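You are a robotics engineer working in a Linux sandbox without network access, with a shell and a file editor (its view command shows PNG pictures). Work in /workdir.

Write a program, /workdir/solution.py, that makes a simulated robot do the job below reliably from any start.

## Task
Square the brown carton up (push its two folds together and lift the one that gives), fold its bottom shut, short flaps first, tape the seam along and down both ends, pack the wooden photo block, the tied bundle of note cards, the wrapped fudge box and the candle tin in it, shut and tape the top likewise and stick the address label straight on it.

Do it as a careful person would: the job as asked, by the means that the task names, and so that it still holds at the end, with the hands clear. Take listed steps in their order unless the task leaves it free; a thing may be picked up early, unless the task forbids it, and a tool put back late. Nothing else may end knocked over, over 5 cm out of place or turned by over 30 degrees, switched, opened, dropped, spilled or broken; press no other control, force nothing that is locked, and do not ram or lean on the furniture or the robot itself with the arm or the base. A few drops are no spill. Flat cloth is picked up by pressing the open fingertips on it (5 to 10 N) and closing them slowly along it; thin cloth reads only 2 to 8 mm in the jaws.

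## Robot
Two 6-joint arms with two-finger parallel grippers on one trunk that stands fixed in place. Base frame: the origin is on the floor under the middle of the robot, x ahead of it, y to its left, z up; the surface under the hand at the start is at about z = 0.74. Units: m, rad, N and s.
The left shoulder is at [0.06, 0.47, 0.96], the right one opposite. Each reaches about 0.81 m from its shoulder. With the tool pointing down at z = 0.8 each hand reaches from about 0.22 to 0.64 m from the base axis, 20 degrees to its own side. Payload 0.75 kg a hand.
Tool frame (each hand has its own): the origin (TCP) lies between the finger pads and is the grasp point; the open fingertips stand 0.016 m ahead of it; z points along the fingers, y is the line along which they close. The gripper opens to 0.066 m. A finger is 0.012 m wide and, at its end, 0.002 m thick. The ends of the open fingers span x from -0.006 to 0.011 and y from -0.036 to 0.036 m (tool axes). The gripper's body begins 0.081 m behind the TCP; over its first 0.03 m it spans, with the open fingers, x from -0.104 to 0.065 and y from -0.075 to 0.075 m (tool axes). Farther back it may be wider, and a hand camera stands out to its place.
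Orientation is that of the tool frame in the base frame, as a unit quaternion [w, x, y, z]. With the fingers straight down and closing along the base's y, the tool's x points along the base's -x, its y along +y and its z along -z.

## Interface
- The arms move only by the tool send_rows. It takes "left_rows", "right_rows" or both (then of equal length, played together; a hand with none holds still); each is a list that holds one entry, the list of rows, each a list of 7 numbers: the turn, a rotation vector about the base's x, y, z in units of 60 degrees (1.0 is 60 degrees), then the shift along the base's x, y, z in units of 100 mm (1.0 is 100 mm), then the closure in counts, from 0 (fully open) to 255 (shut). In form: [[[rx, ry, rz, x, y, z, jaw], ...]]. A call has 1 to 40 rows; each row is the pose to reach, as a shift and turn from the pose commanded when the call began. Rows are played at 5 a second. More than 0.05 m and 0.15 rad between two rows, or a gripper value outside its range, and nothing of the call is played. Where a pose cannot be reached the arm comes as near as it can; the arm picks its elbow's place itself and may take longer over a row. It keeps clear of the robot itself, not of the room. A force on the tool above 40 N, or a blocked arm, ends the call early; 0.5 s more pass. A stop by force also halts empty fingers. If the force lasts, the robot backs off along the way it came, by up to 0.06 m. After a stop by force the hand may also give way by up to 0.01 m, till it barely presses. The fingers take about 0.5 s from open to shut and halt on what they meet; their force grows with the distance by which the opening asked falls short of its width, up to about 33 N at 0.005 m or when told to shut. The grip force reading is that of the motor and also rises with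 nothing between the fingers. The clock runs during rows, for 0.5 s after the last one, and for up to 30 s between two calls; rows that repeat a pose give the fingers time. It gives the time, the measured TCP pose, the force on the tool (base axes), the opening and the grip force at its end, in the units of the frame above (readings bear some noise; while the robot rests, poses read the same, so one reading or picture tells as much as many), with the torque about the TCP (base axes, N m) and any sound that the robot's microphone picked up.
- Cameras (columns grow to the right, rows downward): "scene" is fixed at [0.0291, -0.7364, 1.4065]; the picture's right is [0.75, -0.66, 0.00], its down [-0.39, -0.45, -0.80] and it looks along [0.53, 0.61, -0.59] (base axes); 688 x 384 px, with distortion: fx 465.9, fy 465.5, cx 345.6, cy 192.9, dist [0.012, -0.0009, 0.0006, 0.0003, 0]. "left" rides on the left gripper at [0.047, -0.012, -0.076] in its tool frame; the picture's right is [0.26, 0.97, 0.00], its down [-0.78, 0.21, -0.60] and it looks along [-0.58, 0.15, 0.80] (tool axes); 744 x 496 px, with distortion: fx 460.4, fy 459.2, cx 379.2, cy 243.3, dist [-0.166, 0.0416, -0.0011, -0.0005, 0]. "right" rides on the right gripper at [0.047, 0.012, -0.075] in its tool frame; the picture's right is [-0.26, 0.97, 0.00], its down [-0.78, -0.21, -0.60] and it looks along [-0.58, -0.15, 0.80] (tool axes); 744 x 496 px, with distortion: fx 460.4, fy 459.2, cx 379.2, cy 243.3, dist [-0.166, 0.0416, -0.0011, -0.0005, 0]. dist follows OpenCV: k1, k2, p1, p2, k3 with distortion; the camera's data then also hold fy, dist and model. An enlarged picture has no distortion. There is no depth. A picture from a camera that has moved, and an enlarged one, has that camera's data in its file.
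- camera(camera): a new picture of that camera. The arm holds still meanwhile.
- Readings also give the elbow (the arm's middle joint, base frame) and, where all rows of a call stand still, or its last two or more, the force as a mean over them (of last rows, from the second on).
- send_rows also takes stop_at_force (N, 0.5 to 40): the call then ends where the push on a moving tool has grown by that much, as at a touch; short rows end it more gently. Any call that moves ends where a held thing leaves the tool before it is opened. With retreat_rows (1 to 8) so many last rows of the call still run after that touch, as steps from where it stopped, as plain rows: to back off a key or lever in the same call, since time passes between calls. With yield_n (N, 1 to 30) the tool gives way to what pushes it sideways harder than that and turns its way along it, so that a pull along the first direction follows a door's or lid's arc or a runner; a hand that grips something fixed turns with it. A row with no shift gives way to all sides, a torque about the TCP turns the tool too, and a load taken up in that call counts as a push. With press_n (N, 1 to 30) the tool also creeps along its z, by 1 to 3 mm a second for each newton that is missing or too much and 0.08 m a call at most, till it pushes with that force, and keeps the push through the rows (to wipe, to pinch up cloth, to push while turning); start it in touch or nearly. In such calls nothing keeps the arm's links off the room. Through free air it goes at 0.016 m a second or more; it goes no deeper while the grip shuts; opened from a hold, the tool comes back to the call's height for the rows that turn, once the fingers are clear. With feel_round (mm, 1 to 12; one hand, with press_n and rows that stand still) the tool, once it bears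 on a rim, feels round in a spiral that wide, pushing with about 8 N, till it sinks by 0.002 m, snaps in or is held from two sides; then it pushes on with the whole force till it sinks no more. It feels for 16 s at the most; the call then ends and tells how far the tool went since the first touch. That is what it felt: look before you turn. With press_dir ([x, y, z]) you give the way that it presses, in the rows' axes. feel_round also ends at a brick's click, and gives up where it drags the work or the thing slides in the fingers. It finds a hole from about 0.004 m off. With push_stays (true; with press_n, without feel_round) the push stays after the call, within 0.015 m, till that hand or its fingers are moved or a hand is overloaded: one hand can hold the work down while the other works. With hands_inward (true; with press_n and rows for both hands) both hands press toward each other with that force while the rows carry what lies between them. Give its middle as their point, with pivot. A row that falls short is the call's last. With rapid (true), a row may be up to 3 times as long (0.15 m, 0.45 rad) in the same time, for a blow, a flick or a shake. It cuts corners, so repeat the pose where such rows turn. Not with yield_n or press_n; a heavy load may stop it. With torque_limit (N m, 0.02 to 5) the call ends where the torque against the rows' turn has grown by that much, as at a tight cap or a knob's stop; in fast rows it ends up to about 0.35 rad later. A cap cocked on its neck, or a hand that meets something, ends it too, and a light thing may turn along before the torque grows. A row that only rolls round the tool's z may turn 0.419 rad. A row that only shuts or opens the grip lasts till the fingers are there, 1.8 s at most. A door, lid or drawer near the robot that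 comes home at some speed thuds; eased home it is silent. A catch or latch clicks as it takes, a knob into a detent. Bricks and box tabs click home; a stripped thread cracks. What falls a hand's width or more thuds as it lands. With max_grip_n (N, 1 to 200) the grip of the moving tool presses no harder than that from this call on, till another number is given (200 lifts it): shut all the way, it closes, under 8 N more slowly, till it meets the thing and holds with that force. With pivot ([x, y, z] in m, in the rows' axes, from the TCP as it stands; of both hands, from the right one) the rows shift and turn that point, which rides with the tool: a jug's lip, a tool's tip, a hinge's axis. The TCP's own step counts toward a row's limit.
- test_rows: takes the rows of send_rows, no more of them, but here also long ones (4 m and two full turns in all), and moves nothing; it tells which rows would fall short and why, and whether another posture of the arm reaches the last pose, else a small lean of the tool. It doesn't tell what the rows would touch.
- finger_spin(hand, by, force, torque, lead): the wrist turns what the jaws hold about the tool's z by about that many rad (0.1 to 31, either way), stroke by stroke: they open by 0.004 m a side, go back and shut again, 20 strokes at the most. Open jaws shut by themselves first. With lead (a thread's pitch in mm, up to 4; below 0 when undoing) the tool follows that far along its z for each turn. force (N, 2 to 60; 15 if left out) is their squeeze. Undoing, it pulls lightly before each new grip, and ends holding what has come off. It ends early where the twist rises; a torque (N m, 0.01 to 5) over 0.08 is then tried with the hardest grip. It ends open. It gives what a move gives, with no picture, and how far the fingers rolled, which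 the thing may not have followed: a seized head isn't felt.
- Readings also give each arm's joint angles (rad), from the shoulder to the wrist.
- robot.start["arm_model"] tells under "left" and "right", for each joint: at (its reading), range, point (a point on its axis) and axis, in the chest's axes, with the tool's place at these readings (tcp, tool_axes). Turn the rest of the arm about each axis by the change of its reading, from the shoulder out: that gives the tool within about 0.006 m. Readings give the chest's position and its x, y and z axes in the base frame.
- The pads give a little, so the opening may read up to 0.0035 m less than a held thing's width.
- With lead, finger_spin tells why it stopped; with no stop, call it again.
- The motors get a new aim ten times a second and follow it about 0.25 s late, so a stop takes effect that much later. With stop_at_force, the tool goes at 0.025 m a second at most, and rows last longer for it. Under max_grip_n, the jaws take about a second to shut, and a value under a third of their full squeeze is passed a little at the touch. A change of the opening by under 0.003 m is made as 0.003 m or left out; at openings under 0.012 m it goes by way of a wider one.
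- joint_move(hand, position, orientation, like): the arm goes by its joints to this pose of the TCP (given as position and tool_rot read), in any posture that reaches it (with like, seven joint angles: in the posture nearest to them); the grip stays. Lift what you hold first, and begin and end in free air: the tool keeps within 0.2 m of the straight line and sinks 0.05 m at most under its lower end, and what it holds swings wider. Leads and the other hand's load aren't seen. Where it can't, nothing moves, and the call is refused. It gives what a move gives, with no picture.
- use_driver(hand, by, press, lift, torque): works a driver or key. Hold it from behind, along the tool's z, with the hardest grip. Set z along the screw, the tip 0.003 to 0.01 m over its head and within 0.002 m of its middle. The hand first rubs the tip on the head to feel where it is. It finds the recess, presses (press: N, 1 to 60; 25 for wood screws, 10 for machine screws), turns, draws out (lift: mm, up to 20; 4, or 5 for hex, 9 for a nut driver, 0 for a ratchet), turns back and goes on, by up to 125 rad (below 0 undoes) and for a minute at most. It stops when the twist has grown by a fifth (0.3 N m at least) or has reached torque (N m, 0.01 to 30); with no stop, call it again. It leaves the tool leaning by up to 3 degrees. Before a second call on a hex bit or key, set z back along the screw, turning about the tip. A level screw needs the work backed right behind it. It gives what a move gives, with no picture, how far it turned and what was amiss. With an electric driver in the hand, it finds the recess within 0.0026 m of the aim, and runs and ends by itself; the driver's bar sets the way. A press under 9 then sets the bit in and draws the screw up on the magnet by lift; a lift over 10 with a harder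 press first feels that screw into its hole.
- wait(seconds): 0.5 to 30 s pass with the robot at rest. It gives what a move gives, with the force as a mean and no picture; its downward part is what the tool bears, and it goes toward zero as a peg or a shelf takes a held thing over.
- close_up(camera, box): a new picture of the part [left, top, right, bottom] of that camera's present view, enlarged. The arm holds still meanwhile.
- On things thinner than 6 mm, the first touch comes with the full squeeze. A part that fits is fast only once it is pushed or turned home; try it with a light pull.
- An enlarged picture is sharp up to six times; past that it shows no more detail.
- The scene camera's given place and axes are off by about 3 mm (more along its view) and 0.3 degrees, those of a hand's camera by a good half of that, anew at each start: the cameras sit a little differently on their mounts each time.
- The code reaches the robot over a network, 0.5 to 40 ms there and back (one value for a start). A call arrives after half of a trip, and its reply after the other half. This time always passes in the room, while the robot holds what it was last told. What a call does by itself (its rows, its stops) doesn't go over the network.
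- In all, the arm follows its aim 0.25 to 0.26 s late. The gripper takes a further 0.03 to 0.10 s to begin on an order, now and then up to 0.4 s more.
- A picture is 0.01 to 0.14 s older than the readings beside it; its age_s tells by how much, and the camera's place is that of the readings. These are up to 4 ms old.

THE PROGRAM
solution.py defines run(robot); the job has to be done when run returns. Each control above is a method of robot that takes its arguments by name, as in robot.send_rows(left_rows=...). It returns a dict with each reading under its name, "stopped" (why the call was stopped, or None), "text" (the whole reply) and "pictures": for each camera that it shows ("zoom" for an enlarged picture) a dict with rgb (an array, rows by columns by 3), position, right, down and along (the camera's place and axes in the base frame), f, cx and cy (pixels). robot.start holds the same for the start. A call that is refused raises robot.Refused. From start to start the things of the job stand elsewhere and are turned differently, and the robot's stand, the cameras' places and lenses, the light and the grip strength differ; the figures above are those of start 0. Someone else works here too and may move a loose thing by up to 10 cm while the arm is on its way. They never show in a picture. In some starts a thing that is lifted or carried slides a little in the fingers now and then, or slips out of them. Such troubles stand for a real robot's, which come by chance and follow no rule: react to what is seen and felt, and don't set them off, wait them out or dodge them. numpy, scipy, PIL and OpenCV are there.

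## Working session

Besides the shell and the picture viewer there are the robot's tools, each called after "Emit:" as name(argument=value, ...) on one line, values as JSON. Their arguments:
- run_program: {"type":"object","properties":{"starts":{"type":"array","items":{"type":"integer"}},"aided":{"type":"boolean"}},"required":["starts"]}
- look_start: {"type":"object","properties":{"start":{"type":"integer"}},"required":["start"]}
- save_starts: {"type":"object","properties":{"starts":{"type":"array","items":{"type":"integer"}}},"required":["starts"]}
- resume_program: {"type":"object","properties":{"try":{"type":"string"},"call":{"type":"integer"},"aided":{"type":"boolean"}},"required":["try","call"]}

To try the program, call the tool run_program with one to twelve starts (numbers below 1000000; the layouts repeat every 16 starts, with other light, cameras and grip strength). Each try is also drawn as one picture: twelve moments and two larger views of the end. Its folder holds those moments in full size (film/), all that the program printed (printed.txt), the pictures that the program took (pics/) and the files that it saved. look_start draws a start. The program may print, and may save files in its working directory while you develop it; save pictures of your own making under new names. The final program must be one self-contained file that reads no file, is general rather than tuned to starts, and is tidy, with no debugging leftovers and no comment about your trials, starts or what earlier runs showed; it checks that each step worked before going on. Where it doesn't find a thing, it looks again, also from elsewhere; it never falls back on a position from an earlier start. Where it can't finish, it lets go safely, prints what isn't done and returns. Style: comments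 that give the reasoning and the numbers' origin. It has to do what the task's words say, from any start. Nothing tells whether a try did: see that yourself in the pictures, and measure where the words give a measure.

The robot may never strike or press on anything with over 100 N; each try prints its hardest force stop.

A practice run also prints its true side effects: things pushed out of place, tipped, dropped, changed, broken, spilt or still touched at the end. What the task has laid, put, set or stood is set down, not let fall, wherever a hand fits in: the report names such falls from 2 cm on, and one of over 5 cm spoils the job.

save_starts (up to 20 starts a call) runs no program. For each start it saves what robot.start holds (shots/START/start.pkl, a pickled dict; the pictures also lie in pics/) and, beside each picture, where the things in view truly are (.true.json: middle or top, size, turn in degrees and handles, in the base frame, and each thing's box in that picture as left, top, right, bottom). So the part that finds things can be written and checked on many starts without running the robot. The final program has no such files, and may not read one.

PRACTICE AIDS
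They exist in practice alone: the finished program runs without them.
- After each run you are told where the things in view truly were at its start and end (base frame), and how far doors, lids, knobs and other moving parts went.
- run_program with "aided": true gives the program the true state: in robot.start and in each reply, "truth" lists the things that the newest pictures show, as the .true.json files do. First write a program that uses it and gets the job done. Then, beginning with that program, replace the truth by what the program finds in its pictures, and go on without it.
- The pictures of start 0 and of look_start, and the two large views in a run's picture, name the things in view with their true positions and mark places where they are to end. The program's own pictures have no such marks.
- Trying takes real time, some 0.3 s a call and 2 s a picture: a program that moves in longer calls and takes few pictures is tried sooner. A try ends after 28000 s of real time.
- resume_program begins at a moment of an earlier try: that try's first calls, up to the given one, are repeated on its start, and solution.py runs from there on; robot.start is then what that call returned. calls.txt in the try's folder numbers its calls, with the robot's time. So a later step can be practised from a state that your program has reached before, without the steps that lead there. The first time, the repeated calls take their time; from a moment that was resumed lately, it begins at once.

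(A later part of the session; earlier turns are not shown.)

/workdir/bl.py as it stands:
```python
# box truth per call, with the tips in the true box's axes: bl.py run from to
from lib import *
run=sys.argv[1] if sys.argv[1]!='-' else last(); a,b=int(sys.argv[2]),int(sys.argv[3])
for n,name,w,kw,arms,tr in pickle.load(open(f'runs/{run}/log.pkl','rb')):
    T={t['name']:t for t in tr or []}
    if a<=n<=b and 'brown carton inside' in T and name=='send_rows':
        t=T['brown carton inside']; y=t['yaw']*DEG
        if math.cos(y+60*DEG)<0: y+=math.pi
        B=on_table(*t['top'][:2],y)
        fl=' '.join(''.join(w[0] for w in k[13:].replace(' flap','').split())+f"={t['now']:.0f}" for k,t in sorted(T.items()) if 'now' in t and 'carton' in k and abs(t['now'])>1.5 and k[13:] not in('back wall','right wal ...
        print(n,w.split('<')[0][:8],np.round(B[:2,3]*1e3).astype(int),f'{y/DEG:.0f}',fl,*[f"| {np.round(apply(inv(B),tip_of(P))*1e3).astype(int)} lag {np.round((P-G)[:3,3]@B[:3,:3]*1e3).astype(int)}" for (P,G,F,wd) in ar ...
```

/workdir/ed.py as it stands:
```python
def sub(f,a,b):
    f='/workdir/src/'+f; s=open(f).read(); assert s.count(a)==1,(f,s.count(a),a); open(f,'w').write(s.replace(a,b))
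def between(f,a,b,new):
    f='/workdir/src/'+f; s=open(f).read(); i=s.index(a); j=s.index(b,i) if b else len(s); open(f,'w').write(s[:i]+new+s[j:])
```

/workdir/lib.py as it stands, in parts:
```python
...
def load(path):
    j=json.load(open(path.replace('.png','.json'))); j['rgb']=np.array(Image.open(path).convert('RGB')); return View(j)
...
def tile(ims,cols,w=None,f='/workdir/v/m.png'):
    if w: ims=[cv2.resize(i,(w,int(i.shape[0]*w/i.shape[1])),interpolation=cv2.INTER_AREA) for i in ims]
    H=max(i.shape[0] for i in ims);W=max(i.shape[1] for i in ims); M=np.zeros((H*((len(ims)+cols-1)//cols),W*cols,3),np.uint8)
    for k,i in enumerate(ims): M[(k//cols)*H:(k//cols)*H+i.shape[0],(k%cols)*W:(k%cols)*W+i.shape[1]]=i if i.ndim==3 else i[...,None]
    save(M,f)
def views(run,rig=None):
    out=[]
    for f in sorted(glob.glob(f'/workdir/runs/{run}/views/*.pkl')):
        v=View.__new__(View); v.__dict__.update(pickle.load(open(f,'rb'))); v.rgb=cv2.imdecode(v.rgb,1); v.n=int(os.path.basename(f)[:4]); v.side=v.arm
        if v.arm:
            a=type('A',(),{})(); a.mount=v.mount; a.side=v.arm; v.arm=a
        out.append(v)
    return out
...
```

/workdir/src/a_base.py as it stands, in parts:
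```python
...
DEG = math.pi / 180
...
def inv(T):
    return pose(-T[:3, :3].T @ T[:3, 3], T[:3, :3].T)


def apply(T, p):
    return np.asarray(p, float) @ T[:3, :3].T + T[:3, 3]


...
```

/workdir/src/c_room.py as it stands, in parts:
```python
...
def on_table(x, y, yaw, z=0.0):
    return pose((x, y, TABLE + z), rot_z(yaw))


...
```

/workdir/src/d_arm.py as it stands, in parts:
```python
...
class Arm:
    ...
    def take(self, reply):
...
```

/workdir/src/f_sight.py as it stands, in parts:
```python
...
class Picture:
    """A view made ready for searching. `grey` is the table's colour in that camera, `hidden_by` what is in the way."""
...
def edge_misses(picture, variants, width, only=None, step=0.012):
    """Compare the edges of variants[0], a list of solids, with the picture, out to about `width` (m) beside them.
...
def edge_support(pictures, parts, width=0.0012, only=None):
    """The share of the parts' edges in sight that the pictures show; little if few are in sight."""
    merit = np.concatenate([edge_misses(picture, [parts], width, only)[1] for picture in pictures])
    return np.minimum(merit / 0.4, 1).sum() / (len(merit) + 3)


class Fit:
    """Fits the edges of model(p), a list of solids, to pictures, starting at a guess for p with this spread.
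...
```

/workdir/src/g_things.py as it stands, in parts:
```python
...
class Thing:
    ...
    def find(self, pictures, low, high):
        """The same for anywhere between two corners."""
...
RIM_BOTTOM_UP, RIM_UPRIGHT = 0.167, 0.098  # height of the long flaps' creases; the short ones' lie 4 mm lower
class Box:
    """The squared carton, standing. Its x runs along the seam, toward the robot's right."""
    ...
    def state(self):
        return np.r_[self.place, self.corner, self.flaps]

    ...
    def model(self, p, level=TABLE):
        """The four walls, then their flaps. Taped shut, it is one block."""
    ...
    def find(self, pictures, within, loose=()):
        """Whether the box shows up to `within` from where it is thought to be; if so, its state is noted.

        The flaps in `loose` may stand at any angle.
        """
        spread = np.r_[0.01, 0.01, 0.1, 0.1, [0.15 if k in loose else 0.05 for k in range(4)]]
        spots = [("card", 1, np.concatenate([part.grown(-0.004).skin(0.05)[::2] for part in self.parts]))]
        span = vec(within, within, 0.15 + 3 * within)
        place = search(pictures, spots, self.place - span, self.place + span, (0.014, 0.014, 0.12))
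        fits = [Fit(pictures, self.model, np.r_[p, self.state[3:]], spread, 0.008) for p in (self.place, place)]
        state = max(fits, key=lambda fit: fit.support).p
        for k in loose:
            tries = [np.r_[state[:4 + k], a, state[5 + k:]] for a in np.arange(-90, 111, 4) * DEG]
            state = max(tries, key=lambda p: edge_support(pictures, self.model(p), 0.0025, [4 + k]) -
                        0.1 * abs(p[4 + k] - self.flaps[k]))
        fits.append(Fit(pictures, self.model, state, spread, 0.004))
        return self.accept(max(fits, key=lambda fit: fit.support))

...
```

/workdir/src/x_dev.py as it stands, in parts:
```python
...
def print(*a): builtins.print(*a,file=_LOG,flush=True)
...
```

```bash
cd /workdir; cut -c1-200 runs/077_start11/out.txt; cat v/dry.txt
```

```text
[310]   saw box [ 0.393 -0.022] [-89.  88.  90.  90.  90.  90.] sup 0.77 err [ 4.6 -0.9] -0.8 | bb=90 fb=90 lb=90 lw=88 rb=90 @find<see_box<slide_box
[333]   saw box [ 0.397 -0.023] [-91.  92.  -1.   1.   2.  -3.] sup 0.63 err [ 3. -1.] -0.1 | bb=90 fb=90 lb=90 lw=88 rb=90 @find<see_box<turn_over
[334] spy  [  0.394  -0.022 -91.   ] bb=90 fb=90 lb=90 lw=88 rb=90
   turn_over done, cpu 8
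== mark 9 call 334 t 849
[347]   saw box [ 0.392 -0.058] [-52.  91.  -2.  -1.   1.  -1.] sup 0.75 err [6.1 0.3] 0.3 | bb=90 fb=90 lb=90 lw=88 rb=90 @find<see_box<pull_box
[362]   saw box [ 0.39  -0.057] [-55.  92.  -1.  -3. -62. -57.] sup 0.79 err [ 4.9 -0.6] 0.5 | bb=90 bt=-61 fb=90 ft=-62 lb=90 lw=88 rb=90 @find<see_box<spread_long_flaps
[375]   saw box [ 0.409 -0.206] [-52.  92.  -2.  -3. -61. -58.] sup 0.76 err [ 4.7 -0.6] -0.4 | bb=90 bt=-61 fb=90 ft=-62 lb=90 lw=88 rb=90 @find<see_box<pull_box
[376] spy  [  0.404  -0.205 -52.   ] bb=90 bt=-61 fb=90 ft=-62 lb=90 lw=88 rb=90
   open_up done, cpu 9
== mark 10 call 376 t 979
[380]   saw box [ 0.409 -0.205] [-52.  92.  -2.  -3. -62. -59.] sup 0.79 err [ 5.1 -0.2] -0.1 | bb=90 bt=-61 fb=90 ft=-62 lb=90 lw=88 rb=90 @find<see_box<pack
[383]   saw photo block [ 0.55   0.372 90.512] sup 0.90 col 0.61 err [-1.4  3. ] -0.5 @confirm<pick_up<move_ware
[387]   left holds photo block w=0.0535
[402]   saw photo block [  0.359   0.013 135.088] sup 0.90 col 0.58 err [1.3 1.7] 0.1 @confirm<pick_up<pack
[406]   right holds photo block w=0.0535
[430]   saw box [ 0.404 -0.198] [-52.  91.  -1.  -1. -63. -59.] sup 0.81 err [4.7 0.3] 0.8 | bb=90 bt=-61 fb=90 ft=-62 lb=90 lw=88 rb=90 @find<see_box<pack
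[433]   saw note cards [ 0.501  0.228 90.02 ] sup 0.90 col 0.77 err [-0.6  2.7] 0.0 @confirm<pick_up<move_ware
[437]   left holds note cards w=0.0515
[450]   saw note cards [  0.361   0.026 134.491] sup 0.87 col 0.85 err [1.3 1.8] 0.5 @confirm<pick_up<pack
[455]   right holds note cards w=0.0515
[480]   saw box [ 0.411 -0.207] [-53.  92.  -1.  -3. -62. -58.] sup 0.77 err [4.7 0.1] 0.2 | bb=90 bt=-61 fb=90 ft=-62 lb=90 lw=88 rb=90 @find<see_box<pack
[483]   saw fudge box [ 0.392  0.354 56.991] sup 0.90 col 0.86 err [-0.9  1.7] -0.0 @confirm<pick_up<move_ware
[487]   left holds fudge box w=0.0497
[501]   saw fudge box [  0.364   0.012 135.464] sup 0.91 col 0.59 err [1.2 2.4] 0.5 @confirm<pick_up<pack
[506]   right holds fudge box w=0.0497
[524]   saw box [ 0.412 -0.206] [-53.  91.  -1.  -3. -62. -58.] sup 0.78 err [ 4.  -0.1] 0.7 | bb=90 bt=-60 fb=90 ft=-62 lb=90 lw=88 rb=90 @find<see_box<pack
[527]   saw candle tin [0.489 0.309 0.   ] sup 0.88 col 0.87 err [-1.8  3.1] -70.0 @confirm<pick_up<move_ware
[532]   left holds candle tin w=0.051
[546]   saw candle tin [ 0.359  0.01  90.   ] sup 0.77 col 0.85 err [-1.9  1.7] -70.0 @confirm<pick_up<pack
[551]   right holds candle tin w=0.051
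[566] spy  [  0.408  -0.206 -54.   ] bb=90 bt=-60 fb=90 ft=-62 lb=90 lw=88 rb=90
   pack_all done, cpu 21
== mark 11 call 566 t 1312
[579]   saw box [ 0.395 -0.061] [-52.  92.  -1.  -3. -61. -56.] sup 0.78 err [ 4.2 -0.4] -0.0 | bb=90 bt=-60 fb=90 ft=-62 lb=90 lw=88 rb=90 @find<see_box<pull_box
[580] spy  [  0.391  -0.061 -52.   ] bb=90 bt=-60 fb=90 ft=-62 lb=90 lw=88 rb=90
   bring_to_work done, cpu 3
== mark 12 call 580 t 1338
[597]   saw box [ 0.395 -0.061] [-52.  92.  88.  90. -62. -55.] sup 0.86 err [ 4.1 -0.1] -0.0 | bb=90 bt=-60 fb=90 ft=-62 lb=90 lt=88 lw=88 rb=90 rt=89 @find<see_box<fold_short_flaps
[617]   NOT box [ 0.396 -0.063] [-48.  98.  88.  89.  56.  52.] sup 0.25 err [ -3.5 -11.5] 9.5 | bb=90 bt=-61 fb=90 ft=-62 lb=90 lt=88 lw=88 rb=90 rt=88 @find<see_box<fold_long_flaps
[619]   saw box [0.484 0.023] [-46.  91.  88.  90. 112.  53.] sup 0.74 err [84.6 74. ] 10.6 | bb=90 bt=-61 fb=90 ft=-62 lb=90 lt=88 lw=88 rb=90 rt=88 @find<see_box<fold_long_flaps
[620] spy  [  0.478   0.021 -47.   ] bb=90 bt=-61 fb=90 ft=-62 lb=90 lt=88 lw=88 rb=90 rt=88
   shut_flaps done, cpu 17
== mark 13 call 620 t 1477
[623]   saw tape gun [ 0.647 -0.406 14.705] sup 0.94 col 2.59 err [ 1.2 -2.5] -0.3 @confirm<take_gun<tape_once
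[630]   right holds tape gun w=0.023
[638]   saw box [0.481 0.023] [-48.  92.  87.  90. 116.  38.] sup 0.65 err [2.5 1.7] -0.7 | bb=90 bt=-61 fb=90 ft=-62 lb=90 lt=88 lw=88 rb=90 rt=88 @find<see_box<lay_tape
[697]   NOT box [0.444 0.061] [-45.  92.  90.  90.  90.  90.] sup 0.18 err [ 13.9 -67.4] 27.1 | bb=90 bt=-60 fb=90 ft=-62 lb=90 lt=71 lw=88 rb=90 rt=96 @find<see_box<check_tape
[699]   NOT box [0.416 0.157] [-70.  92.  90.  90.  90.  90.] sup 0.28 err [-14.   29.1] 2.4 | bb=90 bt=-60 fb=90 ft=-62 lb=90 lt=71 lw=88 rb=90 rt=96 @find<see_box<check_tape
[703]   NOT box [0.451 0.137] [-66.  92.  90.  90.  90.  90.] sup 0.26 err [20.5  9. ] 5.8 | bb=90 bt=-60 fb=90 ft=-62 lb=90 lt=71 lw=88 rb=90 rt=96 @find<see_box<check_tape
[703] RETRY: the box can't be made out
[706]   saw tape gun [ 0.653 -0.409 14.435] sup 0.94 col 2.57 err [ 0.3 -2.2] -0.6 @confirm<take_gun<tape_once
[713]   right holds tape gun w=0.023
[721]   NOT box [0.454 0.042] [-37.  92.  90.  90.  90.  90.] sup 0.25 err [ 23.7 -86.1] 35.3 | bb=90 bt=-60 fb=90 ft=-62 lb=90 lt=71 lw=88 rb=90 rt=96 @find<see_box<lay_tape
[723]   NOT box [0.422 0.128] [-72.  92.  90.  90.  90.  90.] sup 0.40 err [-8.2 -0.5] 0.2 | bb=90 bt=-60 fb=90 ft=-62 lb=90 lt=71 lw=88 rb=90 rt=96 @find<see_box<lay_tape
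[726]   NOT box [0.422 0.128] [-72.  92.  90.  90.  90.  90.] sup 0.39 err [-7.9 -0.3] 0.2 | bb=90 bt=-60 fb=90 ft=-62 lb=90 lt=71 lw=88 rb=90 rt=96 @find<see_box<lay_tape
[726] FAILED Failed("the box can't be made out") ['tape_seam:2173', 'attempt:1409', 'tape_once:2167', 'lay_tape:2115', 'see_box:1380']
layout 0
    {'flat': [0.372, -0.26, -90.0, -85.0], 'work': [0.36, -0.08, -50.0], 'turn': [0.375, -0.2, -90.0], 'pack': [0.39, -0.27, -50.0]}
   RETRY the right arm can't reach [ 0.495 -0.113  0.94 ]
   RETRY the right arm can't reach [ 0.495 -0.113  0.94 ]
   FAILED the right arm can't reach [ 0.495 -0.113  0.94 ] ['turn_over:328', 'attempt:239', 'slide_box:297', 'clamp:262', 'travel:139']
    calls 174 rows 1462 pics 16 picks 4 cpu 22
layout 2
    {'flat': [0.416, -0.1, -90.0, -75.0], 'work': [0.39, -0.06, -50.0], 'turn': [0.405, -0.1, -90.0], 'pack': [0.405, -0.27, -50.0]}
    calls 522 rows 4066 pics 55 picks 13 cpu 32
layout 4
    {'flat': [0.374, -0.24, -90.0, -75.0], 'work': [0.375, -0.08, -50.0], 'turn': [0.42, -0.2, -90.0], 'pack': [0.39, -0.27, -50.0]}
   FAILED there is no room or reach for moving the box ['turn_over:328', 'attempt:239', 'slide_box:296', 'plan_shove:142', 'choose:54']
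    calls 160 rows 1425 pics 15 picks 3 cpu 19
layout 6
    {'flat': [0.416, -0.24, -90.0, -75.0], 'work': [0.39, -0.06, -50.0], 'turn': [0.405, -0.1, -90.0], 'pack': [0.405, -0.27, -50.0]}
   right ease 0.025 [ 1.09  1.21  0.55 -0.14  0.99  0.36] @put_down:51<move_ware:74<move_aside:104
   right ease 0.003 [ 1.09  1.23  0.54 -0.15  0.97  0.36] @put_down:53<move_ware:74<move_aside:104
   right ease 0.003 [ 1.09  1.23  0.54 -0.15  0.97  0.36] @release:233<put_down:57<move_ware:74
   right ease 0.025 [ 1.09  1.21  0.55 -0.14  0.99  0.36] @put_down:58<move_ware:74<move_aside:104
   RETRY the right arm can't reach [ 0.523 -0.113  0.871]
   RETRY the right arm can't reach [ 0.523 -0.113  0.871]
   FAILED the right arm can't reach [ 0.523 -0.113  0.871] ['stick_label:70', 'attempt:239', 'slide_box:297', 'clamp:262', 'travel:139']
    calls 495 rows 3715 pics 53 picks 15 cpu 29
layout 8
    {'flat': [0.422, -0.18, -90.0, -75.0], 'work': [0.405, -0.04, -50.0], 'turn': [0.405, -0.08, -90.0], 'pack': [0.405, -0.27, -50.0]}
   RETRY the right arm can't reach [ 0.515 -0.15   1.027]
   RETRY the right arm can't reach [ 0.515 -0.15   1.027]
   FAILED the right arm can't reach [ 0.515 -0.15   1.027] ['shut_flaps:55', 'attempt:239', 'fold_short_flaps:231', 'turn_flaps:219', 'travel:139']
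    calls 84 rows 607 pics 8 picks 2 cpu 14
layout 10
    {'flat': [0.404, -0.2, -90.0, -75.0], 'work': [0.405, -0.04, -50.0], 'turn': [0.375, -0.08, -90.0], 'pack': [0.405, -0.27, -50.0]}
   RETRY the right arm can't reach [ 0.515 -0.15   1.027]
   RETRY the right arm can't reach [ 0.515 -0.15   1.027]
   FAILED the right arm can't reach [ 0.515 -0.15   1.027] ['shut_flaps:55', 'attempt:239', 'fold_short_flaps:231', 'turn_flaps:219', 'travel:139']
    calls 96 rows 691 pics 9 picks 3 cpu 8
layout 12
    {'flat': [0.374, -0.28, -90.0, -85.0], 'work': [0.375, -0.08, -50.0], 'turn': [0.405, -0.14, -90.0], 'pack': [0.39, -0.27, -50.0]}
   RETRY the right arm can't reach [ 0.508 -0.133  0.94 ]
   RETRY the right arm can't reach [ 0.508 -0.133  0.94 ]
   FAILED the right arm can't reach [ 0.508 -0.133  0.94 ] ['turn_over:328', 'attempt:239', 'slide_box:297', 'clamp:262', 'travel:139']
    calls 185 rows 1513 pics 17 picks 5 cpu 15
layout 14
    {'flat': [0.37, -0.12, -90.0, -65.0], 'work': [0.375, -0.04, -50.0], 'turn': [0.375, -0.04, -90.0], 'pack': [0.39, -0.27, -50.0]}
    calls 524 rows 4069 pics 55 picks 13 cpu 38
layout 1
    {'flat': [0.37, -0.06, -90.0, -65.0], 'work': [0.36, -0.02, -50.0], 'turn': [0.39, -0.0, -90.0], 'pack': [0.375, -0.25, -50.0]}
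    calls 528 rows 4037 pics 55 picks 13 cpu 40
layout 3
    {'flat': [0.372, -0.28, -90.0, -75.0], 'work': [0.375, -0.08, -50.0], 'turn': [0.375, -0.2, -90.0], 'pack': [0.39, -0.27, -50.0]}
   right feeder 0.005  @travel:144<move_ware:73<move_aside:104
   right feeder 0.001  @put_down:51<move_ware:74<move_aside:104
   right feeder 0.002  @put_down:53<move_ware:74<move_aside:104
   right feeder 0.001  @put_down:58<move_ware:74<move_aside:104
   right backdrop -0.005  @move_gun:115<take_gun:107<tape_once:196
   right backdrop -0.005  @move_gun:115<return_gun:123<tape_once:198
   RETRY the right arm can't reach [ 0.508 -0.133  0.94 ]
   RETRY the right arm can't reach [ 0.508 -0.133  0.94 ]
   FAILED the right arm can't reach [ 0.508 -0.133  0.94 ] ['turn_over:328', 'attempt:239', 'slide_box:297', 'clamp:262', 'travel:139']
    calls 185 rows 1546 pics 17 picks 5 cpu 21
layout 5
    {'flat': [0.37, -0.12, -90.0, -75.0], 'work': [0.375, -0.08, -50.0], 'turn': [0.39, -0.1, -90.0], 'pack': [0.39, -0.27, -50.0]}
    calls 513 rows 3954 pics 53 picks 13 cpu 30
layout 7
    {'flat': [0.376, -0.1, -90.0, -75.0], 'work': [0.375, -0.06, -50.0], 'turn': [0.39, -0.06, -90.0], 'pack': [0.39, -0.27, -50.0]}
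    calls 532 rows 4113 pics 56 picks 14 cpu 33
layout 9
    {'flat': [0.378, -0.06, -90.0, -65.0], 'work': [0.36, -0.02, -50.0], 'turn': [0.39, -0.0, -90.0], 'pack': [0.36, -0.27, -50.0]}
   FAILED there is no room or reach for moving the box ['stick_label:70', 'attempt:239', 'slide_box:296', 'plan_shove:142', 'choose:54']
    calls 470 rows 3662 pics 51 picks 13 cpu 39
layout 11
    {'flat': [0.426, -0.06, -90.0, -65.0], 'work': [0.405, -0.04, -50.0], 'turn': [0.39, -0.02, -90.0], 'pack': [0.405, -0.21, -50.0]}
   right gun 0.008  @change_stance:123<square_up:138
   RETRY the right arm can't reach [ 0.515 -0.15   1.027]
   RETRY the right arm can't reach [ 0.515 -0.15   1.027]
   FAILED the right arm can't reach [ 0.515 -0.15   1.027] ['shut_flaps:55', 'attempt:239', 'fold_short_flaps:231', 'turn_flaps:219', 'travel:139']
    calls 100 rows 697 pics 9 picks 3 cpu 14
layout 13
    {'flat': [0.366, -0.12, -90.0, -75.0], 'work': [0.375, -0.06, -50.0], 'turn': [0.375, -0.1, -90.0], 'pack': [0.39, -0.27, -50.0]}
   RETRY the right arm can't reach [ 0.508 -0.113  0.871]
   RETRY the right arm can't reach [ 0.508 -0.113  0.871]
   FAILED the right arm can't reach [ 0.508 -0.113  0.871] ['stick_label:70', 'attempt:239', 'slide_box:297', 'clamp:262', 'travel:139']
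    calls 474 rows 3665 pics 51 picks 13 cpu 32
layout 15
    {'flat': [0.368, -0.1, -90.0, -75.0], 'work': [0.375, -0.08, -50.0], 'turn': [0.375, -0.1, -90.0], 'pack': [0.39, -0.27, -50.0]}
    calls 513 rows 3985 pics 53 picks 13 cpu 35
```

View /workdir/runs/077_start11/film.png

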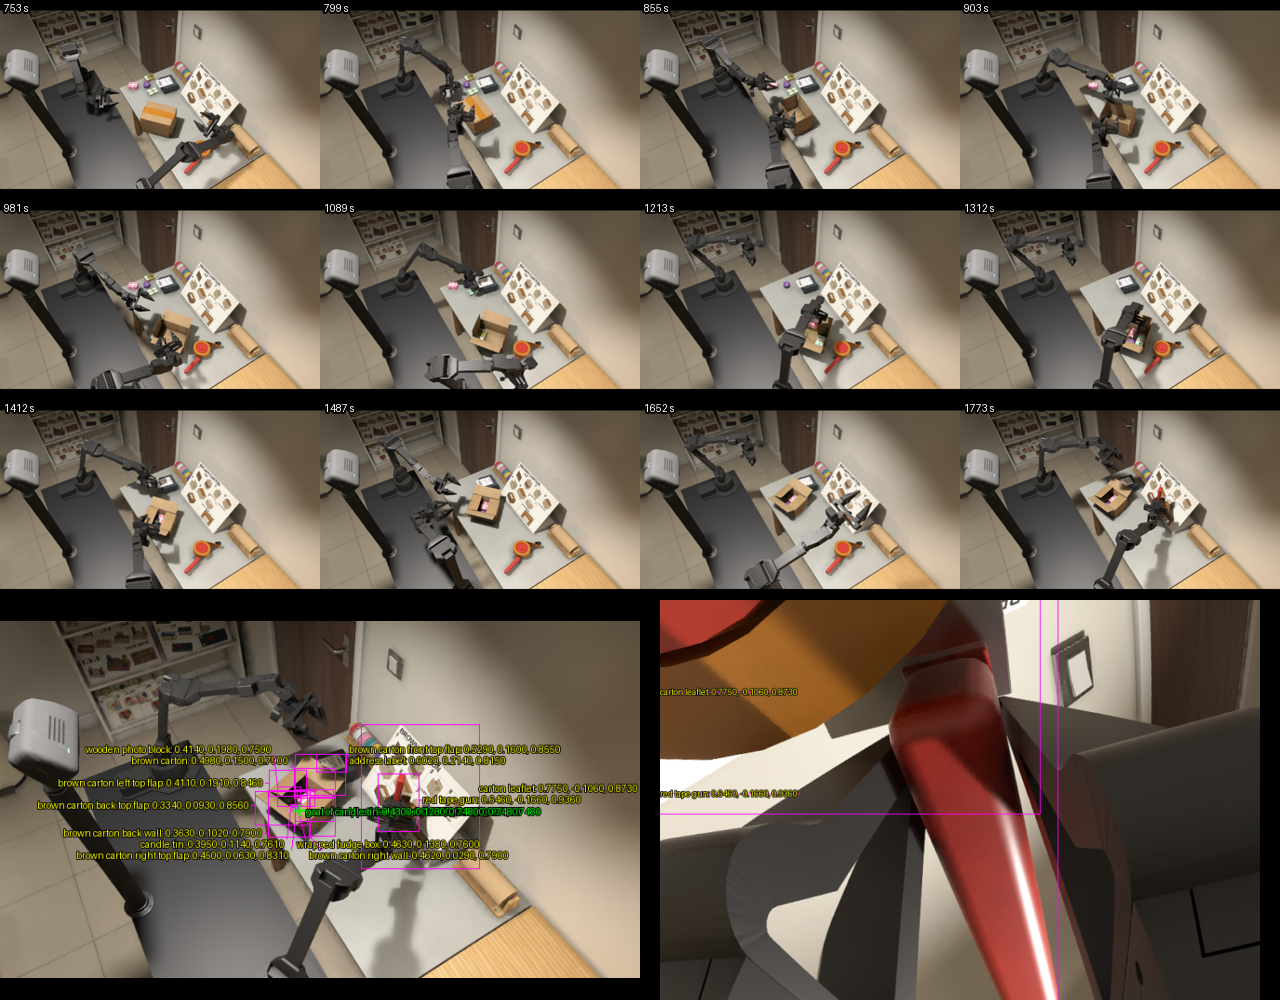

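```bash
cd /workdir; export OMP_NUM_THREADS=1; python bl.py 077_start11 598 620; python - <<'E'
from lib import *
L=pickle.load(open('runs/077_start11/log.pkl','rb'))
for n,name,w,kw,arms,tr in L:
    if n in (566,580):
        T={t['name']:t for t in tr}; t=T['brown carton inside']; B=on_table(*t['top'][:2],t['yaw']*DEG)
        for k,t in T.items():
            if k in TRUE_W if (TRUE_W:=('wooden photo block','tied bundle of note cards','wrapped fudge box','candle tin')) else 0: print(n,k,np.round(apply(inv(B),t['centre'])*1e3),t.get('yaw'),t.get('tilt'),t.get('foot_top_z'))
E
```

```text
598 turn_fla [391 -61] -52 bt=-60 fb=90 ft=-62 lb=90 lt=88 lw=88 rt=89 | [-110  166  176] lag [-60  23 -16] | [  22 -132  316] lag [ 0 -3 -1]
599 turn_fla [391 -61] -52 bt=-60 fb=90 ft=-62 lb=90 lt=88 lw=88 rt=89 | [-49 131 195] lag [-2 -2  0] | [  22 -132  316] lag [ 0 -3 -1]
600 turn_fla [391 -61] -52 bt=-60 fb=90 ft=-62 lb=90 lt=88 lw=88 rb=90 rt=89 | [-26 135 156] lag [-3 -2  1] | [  22 -132  316] lag [ 0 -3 -1]
601 turn_fla [391 -61] -52 bt=-60 fb=90 ft=-62 lb=90 lt=88 lw=88 rb=90 rt=89 | [-24 135 155] lag [-1 -2  0] | [  22 -132  316] lag [ 0 -3 -1]
602 turn_fla [391 -61] -52 bb=90 bt=-60 fb=90 ft=-62 lb=90 lt=88 lw=88 rt=89 | [-23 134 155] lag [-1 -2  0] | [  35 -177  136] lag [  4 -44 -16]
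603 turn_fla [391 -61] -52 bb=90 bt=-60 fb=90 ft=-62 lt=88 lw=88 rt=89 | [-23 134 155] lag [ 0 -2  0] | [  27 -131  154] lag [ 0  0 -1]
604 turn_fla [391 -61] -52 bb=90 bt=-60 fb=90 ft=-62 lt=88 lw=88 rt=89 | [-23 134 155] lag [ 0 -2  0] | [  27 -130  154] lag [ 0  1 -1]
605 turn_fla [399 -51] -57 bb=90 bt=-96 fb=90 ft=-90 lb=90 lt=88 lw=88 rt=88 | [ -4 123 102] lag [ 1 -1  7] | [  21 -141   94] lag [ 3  1 -1]
566 wooden photo block [-71.   1.  19.] 128.0 0 [0.747, 0.771]
566 tied bundle of note cards [60.  4. 17.] -52.0 0 [0.747, 0.767]
566 wrapped fudge box [ 1. 34. 21.] 126.0 0 [0.743, 0.778]
566 candle tin [  4. -40.  21.] -164.0 0 [0.743, 0.778]
580 wooden photo block [-71.   1.  19.] 130.0 0 [0.747, 0.771]
580 tied bundle of note cards [60.  2. 17.] -51.0 0 [0.747, 0.767]
580 wrapped fudge box [ 2. 34. 21.] 128.0 0 [0.743, 0.778]
580 candle tin [  5. -41.  21.] -163.0 0 [0.743, 0.779]
```

```bash
cd /workdir; export OMP_NUM_THREADS=1; cat src/f_sight.py; python - <<'E'
from lib import *
V=[v for v in views('077_start11') if 612<=v.n<=619]
print([(v.n,v.side) for v in V])
tile([v.rgb for v in V],3,600)
E
```

```text
# Colours as steps from the table's grey in the plane (log R/G, log B/G), where light and shadow look alike:
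# the step's direction and spread in degrees, and the lengths at which it begins to count, counts fully, is too long.
PAINTS = {"card": (-57, 14, 0.10, 0.22, 0.8), "mint": (-147, 28, 0.03, 0.10, 0.5), "pink": (15, 25, 0.06, 0.16, 0.7),
          "purple": (62, 20, 0.08, 0.30, 1.6), "photo": (-96, 16, 0.08, 0.30, 2.0), "red": (-4, 16, 0.25, 0.60, 2.5),
          "orange": (-66, 16, 0.55, 0.85, 2.5), "slate": (120, 30, 0.015, 0.05, 0.25)}


def sample(image, uv, fill=0.0):
    """The image's values at the pixels uv."""
    flat = np.clip(uv, -9, 9999).astype(np.float32).reshape(-1, 2)
    rows = np.resize(flat, (len(flat) // 500 + 1, 500, 2))  # remap takes no side over 32767
    out = cv2.remap(image, rows, None, cv2.INTER_LINEAR, borderValue=(fill,) * 3)
    return out.reshape((-1,) + image.shape[2:])[:len(flat)].reshape(uv.shape[:-1] + image.shape[2:])


class Picture:
    """A view made ready for searching. `grey` is the table's colour in that camera, `hidden_by` what is in the way."""

    def __init__(self, view, grey=(0, 0), hidden_by=()):
        self.view, self.eye, self.hidden_by = view, view.T[:3, 3], list(hidden_by)
        self.image = cv2.GaussianBlur(view.rgb.astype(np.float32), (0, 0), 0.8)
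        free = ~finger_mask(view, 8) if view.arm else np.ones((view.h, view.w), bool)
        self.free = cv2.erode(free.astype(np.float32), np.ones((5, 5)), borderValue=0)
        log = np.log(cv2.GaussianBlur(self.image, (0, 0), 1.0) + 4)
        self.light = log[..., 1] - np.median(log[..., 1][free])
        self.chroma = log[..., ::2] - log[..., 1:2] - np.float32(grey)
        self.paints = {}

    def paint(self, name):
        """How much each pixel looks like that paint, 0 to 1."""
        if name not in self.paints:
            length = np.linalg.norm(self.chroma, axis=2)
            if name == "light":
                like = np.clip((self.light + 1.4) / 1.7, 0, 1)
            elif name == "edge":
                layers = np.dstack([self.light, 1.5 * self.chroma])
                slope = np.linalg.norm(np.dstack(np.gradient(layers, axis=(0, 1))), axis=2)
                like = cv2.GaussianBlur(np.clip(slope / 0.05 - 0.4, 0, 1), (0, 0), 1.5)
            else:
                way, spread, some, full, most = PAINTS[name]
                off = wrap(np.arctan2(self.chroma[..., 1], self.chroma[..., 0]) / DEG - way, 360) / spread
                like = np.exp(-off ** 4 / 2) * np.interp(length, (some, full, most, most * 1.2), (0, 1, 1, 0))
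            self.paints[name] = like.astype(np.float32)
        return self.paints[name]

    def pixels(self, points):
        """Where the points show, and whether they do."""
        uv = self.view.project(points)
        seen = (sample(self.free, uv) > 0.99) & ((points - self.eye) @ self.view.T[:3, 2] > 0.03)
        for solid in self.hidden_by:
            seen &= ~solid.hides(self.eye, points.reshape(-1, 3)).reshape(seen.shape)
        return uv, seen

    def contrast(self, ends, reach):
        """For pieces of line in the picture: their normals, and the edge strength at offsets along these."""
        along = ends[:, 1] - ends[:, 0]
        normal = np.c_[-along[:, 1], along[:, 0]] / (np.linalg.norm(along, axis=1, keepdims=True) + 1e-9)
        offsets = np.arange(-reach - 1, reach + 1.01, 0.5)
        points = ends[:, :1] + along[:, None] * np.linspace(0.1, 0.9, 7)[:, None]
        uv = points[:, :, None] + normal[:, None, None] * offsets[:, None]
        # Averaging along the piece wipes out grain and print. Steps count relative to the brightness, so that
        # they are the same in a shadow; a step in colour counts more, as no shadow makes one.
        rgb = sample(self.image, uv).mean(1)
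        step = (rgb[:, 4:] - rgb[:, :-4]) / (rgb[:, 4:] + rgb[:, :-4] + 24) * 2
        grey = step.mean(2)
        strength = np.sqrt(grey ** 2 + 4 * ((step - grey[..., None]) ** 2).sum(2))
        return normal, offsets[2:-2], strength * (sample(self.free, uv[:, 3, 2:-2]) > 0.99)


def table_grey(views):
    """The table's colour in these views of one camera: the commonest nearly grey colour at its level."""
    spots = np.stack(np.meshgrid(np.arange(0.3, 0.6, 0.004), np.arange(-0.6, 0.15, 0.004), [TABLE]), -1).reshape(-1, 3)
    colours = []
    for view in views:
        picture = Picture(view)
        uv, seen = picture.pixels(spots)
        colours.append(sample(picture.chroma, uv[seen])[sample(picture.light, uv[seen]) > -0.3])
    counts, r, b = np.histogram2d(*np.concatenate(colours).T, bins=(60, 40), range=((-0.3, 0.3), (-0.22, 0.18)))
    i, j = np.unravel_index(cv2.GaussianBlur(counts, (0, 0), 1.5).argmax(), counts.shape)
    return vec(r[i], b[j]) + 0.005


def colour_match(pictures, spots, places):
    """For each place (x, y, yaw): how well the spots, a list of (paint, weight, points), look as they should."""
    score = np.zeros(len(places))
    for paint, weight, p in spots:
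        points = spread_out(p, places)
        like, count = np.zeros(points.shape[:2]), np.zeros(points.shape[:2])
        for picture in pictures:
            uv, seen = picture.pixels(points)
            like += sample(picture.paint(paint), uv) * seen
            count += seen
        score += weight * like.sum(1) / (count.sum(1) + 0.15 * len(p))  # a place that is barely seen scores little
    return score


def search(pictures, spots, low, high, step):
    """The place between `low` and `high` with the best colour match, on finer and finer grids."""
    low, high, step = vec(*low), vec(*high), vec(*step)
    for _ in range(3):
        axes = [np.linspace(a, b, math.ceil((b - a) / d - 1e-6) + 1) for a, b, d in zip(low, high, step)]
        places = np.stack(np.meshgrid(*axes), -1).reshape(-1, 3)
        score = np.concatenate([colour_match(pictures, spots, places[i:i + 3000]) for i in range(0, len(places), 3000)])
        best = places[score.argmax()]
        low, high, step = best - step * (high > low), best + step * (high > low), step / 2.5
    return best


def edge_misses(picture, variants, width, only=None, step=0.012):
    """Compare the edges of variants[0], a list of solids, with the picture, out to about `width` (m) beside them.

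    Gives for each piece of edge in sight: how far off the picture shows it (pixels), how clearly (0 to 1), the
    width in pixels, and how far it moves in each of the other variants.
    """
    parts = variants[0]
    own = [part.edges(picture.eye, step)[:None if only is None or k in only else 0] / part.half
           for k, part in enumerate(parts)]
    index = np.repeat(np.arange(len(parts)), [len(e) for e in own])
    ends = np.array([np.concatenate([apply(q.T, e * q.half) for q, e in zip(v, own)]) for v in variants])
    uv, seen = picture.pixels(ends[0])
    middle = ends[0].mean(1)
    keep = seen.all(1) & (np.linalg.norm(uv[:, 1] - uv[:, 0], axis=1) > 3)
    for k, part in enumerate(parts):
        keep &= (index == k) | ~part.grown(-0.0005).hides(picture.eye, middle)
    if not keep.any():
        return np.zeros(0), np.zeros(0), np.zeros(0), np.zeros((0, len(variants) - 1))
    sigma = np.maximum(width * picture.view.K[0, 0] / np.linalg.norm(middle[keep] - picture.eye, axis=1), 1.2)
    normal, offsets, strength = picture.contrast(uv[keep], math.ceil(min(2.5 * sigma.max(), 60)))
    peak = (strength >= np.roll(strength, 1, 1)) & (strength >= np.roll(strength, -1, 1))
    peak[:, [0, -1]] = False
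    merit = peak * strength ** 2 / (strength ** 2 + 0.12 ** 2) * np.exp(-(offsets / sigma[:, None]) ** 2 / 2)
    rows, at = np.arange(len(merit)), np.clip(merit.argmax(1), 1, len(offsets) - 2)
    a, b, c = (strength[rows, at + k] for k in (-1, 0, 1))
    miss = offsets[at] + np.clip(0.25 * (c - a) / np.maximum(2 * b - a - c, 1e-6), -0.25, 0.25)
    moved = picture.view.project(ends[:, keep].mean(2))
    return miss, merit[rows, at], sigma, ((moved[1:] - moved[0]) * normal).sum(2).T


def edge_support(pictures, parts, width=0.0012, only=None):
    """The share of the parts' edges in sight that the pictures show; little if few are in sight."""
    merit = np.concatenate([edge_misses(picture, [parts], width, only)[1] for picture in pictures])
    return np.minimum(merit / 0.4, 1).sum() / (len(merit) + 3)


class Fit:
    """Fits the edges of model(p), a list of solids, to pictures, starting at a guess for p with this spread.

    The band in which edges are looked for shrinks from `reach` to about a pixel.
    """

    def __init__(self, pictures, model, guess, spread, reach=0.006):
        guess, spread = np.array(guess, float), np.array(spread, float)
        self.p = guess.copy()
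        for width in np.r_[np.geomspace(reach, 0.0012, 7), 0.0012]:
            variants = [model(self.p)] + [model(self.p + 1e-4 * e) for e in np.eye(len(guess))]
            H, g = np.diag(spread ** -2), (guess - self.p) / spread ** 2
            for picture in pictures:
                miss, merit, sigma, J = edge_misses(picture, variants, width)
                weighted = J.T * merit / sigma ** 2 / 1e-4
                H, g = H + weighted @ J / 1e-4, g + weighted @ miss
            self.p = self.p + np.linalg.solve(H, g)
        self.doubt = np.sqrt(np.diag(np.linalg.inv(H)))
        self.support = edge_support(pictures, model(self.p))
[(613, 'right'), (617, 'left'), (619, 'right')]
```

View /workdir/v/m.png

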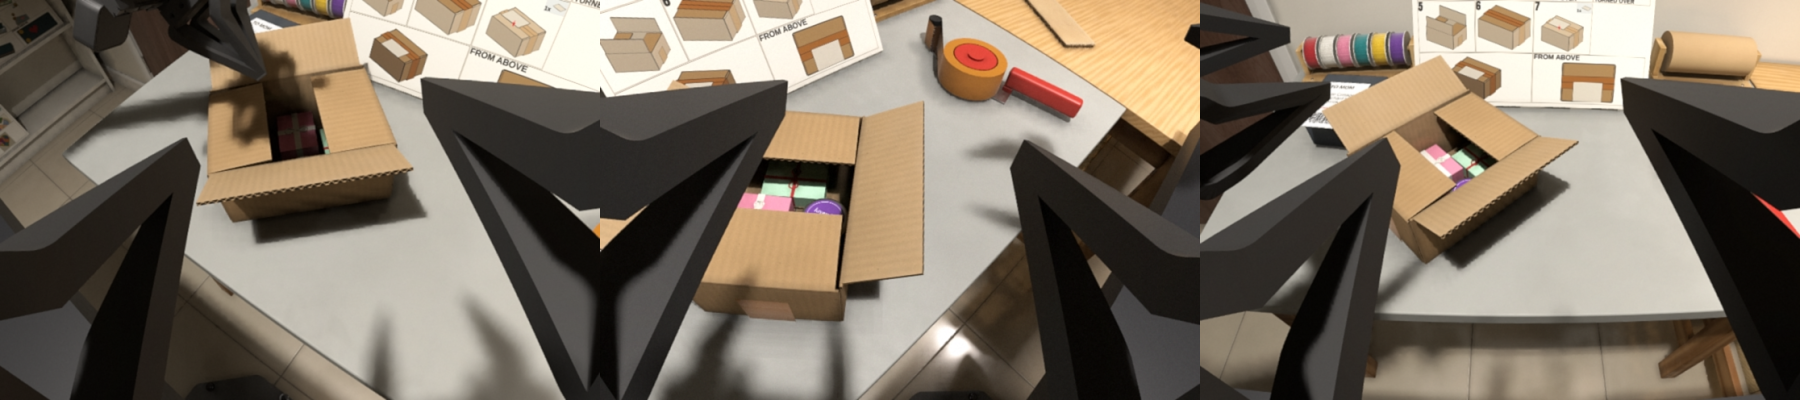

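```bash
cd /workdir; export OMP_NUM_THREADS=1; python - <<'E'
from lib import *
V=[v for v in views('077_start11') if 612<=v.n<=619]
P=[Picture(v,v.grey) for v in V]
b=Box((0.484,0.023,-46*DEG),RIM_UPRIGHT,(88,90,50,50)); b.corner=91*DEG
for k in (2,3):
    print(k,[(a,round(edge_support(P,b.model(np.r_[b.state[:4+k],a*DEG,b.state[5+k:]]),0.0025,[4+k]),2)) for a in range(-90,111,8)])
b.flaps[2:]=-60*DEG
f=Fit(P,b.model,b.state,np.r_[0.01,0.01,0.1,0.1,[0.1]*4],0.004); print(f.p,f.support,[edge_support(P,b.model(f.p),0.0012,[k]) for k in range(8)])
E
```

```text
2 [(-90, np.float64(0.66)), (-82, np.float64(0.76)), (-74, np.float64(0.77)), (-66, np.float64(0.9)), (-58, np.float64(0.63)), (-50, np.float64(0.35)), (-42, np.float64(0.49)), (-34, np.float64(0.51)), (-26, np.float64(0.4)), (-18, np.float64(0.43)), (-10, np.float64(0.45)), (-2, np.float64(0.58)), (6, np.float64(0.49)), (14, np.float64(0.49)), (22, np.float64(0.48)), (30, np.float64(0.47)), (38, np.float64(0.47)), (46, np.float64(0.49)), (54, np.float64(0.52)), (62, np.float64(0.54)), (70, np.float64(0.56)), (78, np.float64(0.6)), (86, np.float64(0.64)), (94, np.float64(0.76)), (102, np.float64(0.81)), (110, np.float64(0.87))]
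3 [(-90, np.float64(0.45)), (-82, np.float64(0.51)), (-74, np.float64(0.52)), (-66, np.float64(0.76)), (-58, np.float64(0.87)), (-50, np.float64(0.79)), (-42, np.float64(0.72)), (-34, np.float64(0.71)), (-26, np.float64(0.68)), (-18, np.float64(0.63)), (-10, np.float64(0.65)), (-2, np.float64(0.73)), (6, np.float64(0.43)), (14, np.float64(0.36)), (22, np.float64(0.37)), (30, np.float64(0.39)), (38, np.float64(0.37)), (46, np.float64(0.32)), (54, np.float64(0.79)), (62, np.float64(0.43)), (70, np.float64(0.56)), (78, np.float64(0.78)), (86, np.float64(0.71)), (94, np.float64(0.73)), (102, np.float64(0.68)), (110, np.float64(0.72))]
[ 0.4822  0.0216 -0.827   1.6007  1.5196  1.5779 -1.0608 -1.0554] 0.8430447845057271 [np.float64(0.7263087895791572), np.float64(0.7922634382327478), np.float64(0.8029691438398251), np.float64(0.7688879730414204), np.float64(0.8378598246055162), np.float64(0.906235661954629), np.float64(0.825951029339657), np.float64(0.7765680065831552)]
```

```bash
cd /workdir; export OMP_NUM_THREADS=1; python - <<'E'
from ed import *
between('f_sight.py','def edge_support(','class Fit:','''def edge_marks(pictures, parts, width, only=None):
    """For each piece of the parts' edges in sight, how clearly the pictures show it: 0 to 1."""
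    return np.minimum(np.concatenate([edge_misses(picture, [parts], width, only)[1] for picture in pictures]) / 0.4, 1)


''')
sub('f_sight.py','''        self.support = edge_support(pictures, model(self.p))''','''        marks = edge_marks(pictures, model(self.p), 0.0012)
        self.support = marks.sum() / (len(marks) + 3)  # the share of the edges that show; little if few are in sight''')
sub('g_things.py','''            state = max(tries, key=lambda p: edge_support(pictures, self.model(p), 0.0025, [4 + k]) -
                        0.1 * abs(p[4 + k] - self.flaps[k]))''','''            # Print and other creases give any angle marks of about 0.5, so only what lies above that counts.
            state = max(tries, key=lambda p: (edge_marks(pictures, self.model(p), 0.0025, [4 + k]) - 0.6).sum() -
                        abs(p[4 + k] - self.flaps[k]))''')
E
grep -n "edge_support" src/*.py *.py
cat > bt.py <<'E'
# box fits on stored views with loose flaps: bt.py run...
from lib import *
def groups(run):
    V=views(run); out=[]
    for v in V:
        if 'see_box' in v.where and v.box:
            if out and np.array_equal(out[-1][-1].box[0],v.box[0]) and v.n-out[-1][-1].n<7: out[-1].append(v)
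            else: out.append([v])
    return out
for run in sys.argv[1:]:
  for g in groups(run):
    T={}
    for v in g: T.update(v.truth)
    if 'brown carton inside' not in T: continue
    state,rim=g[0].box; part='bottom' if rim>0.12 else 'top'
    tr=[T.get(f'brown carton {s} {part} flap',{}).get('now',np.nan) for s in('left','right','front','back')]
    if min(tr[2:])>85: continue
    P=[Picture(v,v.grey) for v in g]; res=[]
    for loose,prior in (((0,1),(0,0)),((0,1),(89,89)),((2,3),(50,50)),((2,3),(-60,-60))):
        if loose==(0,1) and min(tr[2:])>20: continue
        b=Box(state[:3],rim,np.nan_to_num(tr)); b.corner=state[3]; b.flaps[list(loose)]=np.multiply(prior,DEG)
        ok=b.find(P,0.02 if len(P)==2 else 0.12,loose); e=np.abs(np.sort(b.flaps[list(loose)]/DEG)-np.sort(np.take(tr,loose))).max()
        res.append(f'{e:.0f}' if ok else 'NOT')
    print(run,g[0].n,len(g),np.round(tr),res,flush=True)
E
(python bt.py 077_start11 074_start11 > v/a.txt &); python bt.py 065_start9 065_start8 065_start0 > v/b.txt; sleep 20; cat v/a.txt v/b.txt
```

```text
solution.py:933:def edge_support(pictures, parts, width=0.0012, only=None):
solution.py:957:        self.support = edge_support(pictures, model(self.p))
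solution.py:1161:            state = max(tries, key=lambda p: edge_support(pictures, self.model(p), 0.0025, [4 + k]) -
077_start11 330 2 [ 0. -0. -0.  1.] ['1', '82', '3', '3']
077_start11 345 2 [ 0. -0. -0.  1.] ['2', '2', '1', '1']
077_start11 359 2 [  0.  -0. -62. -61.] ['3', '3', '4', '4']
077_start11 373 2 [  0.  -0. -62. -61.] ['3', '3', '3', '3']
077_start11 378 2 [  0.  -0. -62. -61.] ['3', '3', '2', '2']
077_start11 428 2 [  0.  -0. -62. -61.] ['2', '1', '2', '2']
077_start11 478 2 [  0.  -0. -62. -61.] ['3', '3', '2', '2']
077_start11 522 2 [  0.  -0. -62. -60.] ['3', '2', '2', '2']
077_start11 577 2 [  0.   0. -62. -60.] ['3', '3', '5', '5']
077_start11 593 2 [ 88.  89. -62. -60.] ['1', '1', '5', '5']
077_start11 636 2 [ 88.  88. -62. -61.] ['2', '2', '2', '2']
077_start11 695 4 [ 71.  96. -62. -60.] ['NOT', '1', '169', '1']
077_start11 719 4 [ 71.  96. -62. -60.] ['NOT', '1', '1', '1']
074_start11 197 2 [89. 88.  0.  0.] ['0', '0', '3', '3']
074_start11 217 2 [89. 88. 52. 52.] ['1', '2']
074_start11 238 2 [89. 88. 52. 52.] ['1', '1']
065_start9 182 2 [0. 0. 0. 0.] ['1', '1', '0', '0']
065_start9 199 2 [ 0. -1.  0.  0.] ['1', '1', '0', '0']
065_start9 217 2 [91. 92. -2. -2.] ['2', '2', '1', '1']
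065_start9 239 2 [88. 89. 52. 52.] ['1', '1']
065_start9 261 2 [88. 89. 52. 52.] ['1', '1']
065_start8 169 2 [0. 0. 0. 0.] ['3', '3', '3', '2']
065_start8 185 2 [ 0. -0.  0.  0.] ['4', '4', '1', '1']
065_start8 203 2 [74.  8. -1. -1.] ['2', '2', '2', '2']
065_start8 221 2 [74. 70. -1. -2.] ['4', '4', '1', '1']
065_start8 239 2 [92. 93. -1. -1.] ['1', '1', '1', '1']
065_start8 260 2 [89. 89. 52. 52.] ['1', '1']
065_start8 281 2 [89. 89. 52. 52.] ['1', '1']
065_start0 166 2 [0. 0. 0. 0.] ['0', '0', '2', '2']
065_start0 182 2 [0. 0. 0. 0.] ['0', '1', '1', '0']
065_start0 200 2 [87. 10. -5. -1.] ['1', '1', '0', '0']
065_start0 217 2 [74. 51. -5. -1.] ['NOT', 'NOT', 'NOT', 'NOT']
065_start0 243 3 [84. 51.  0.  0.] ['2', '2', '1', '4']
```

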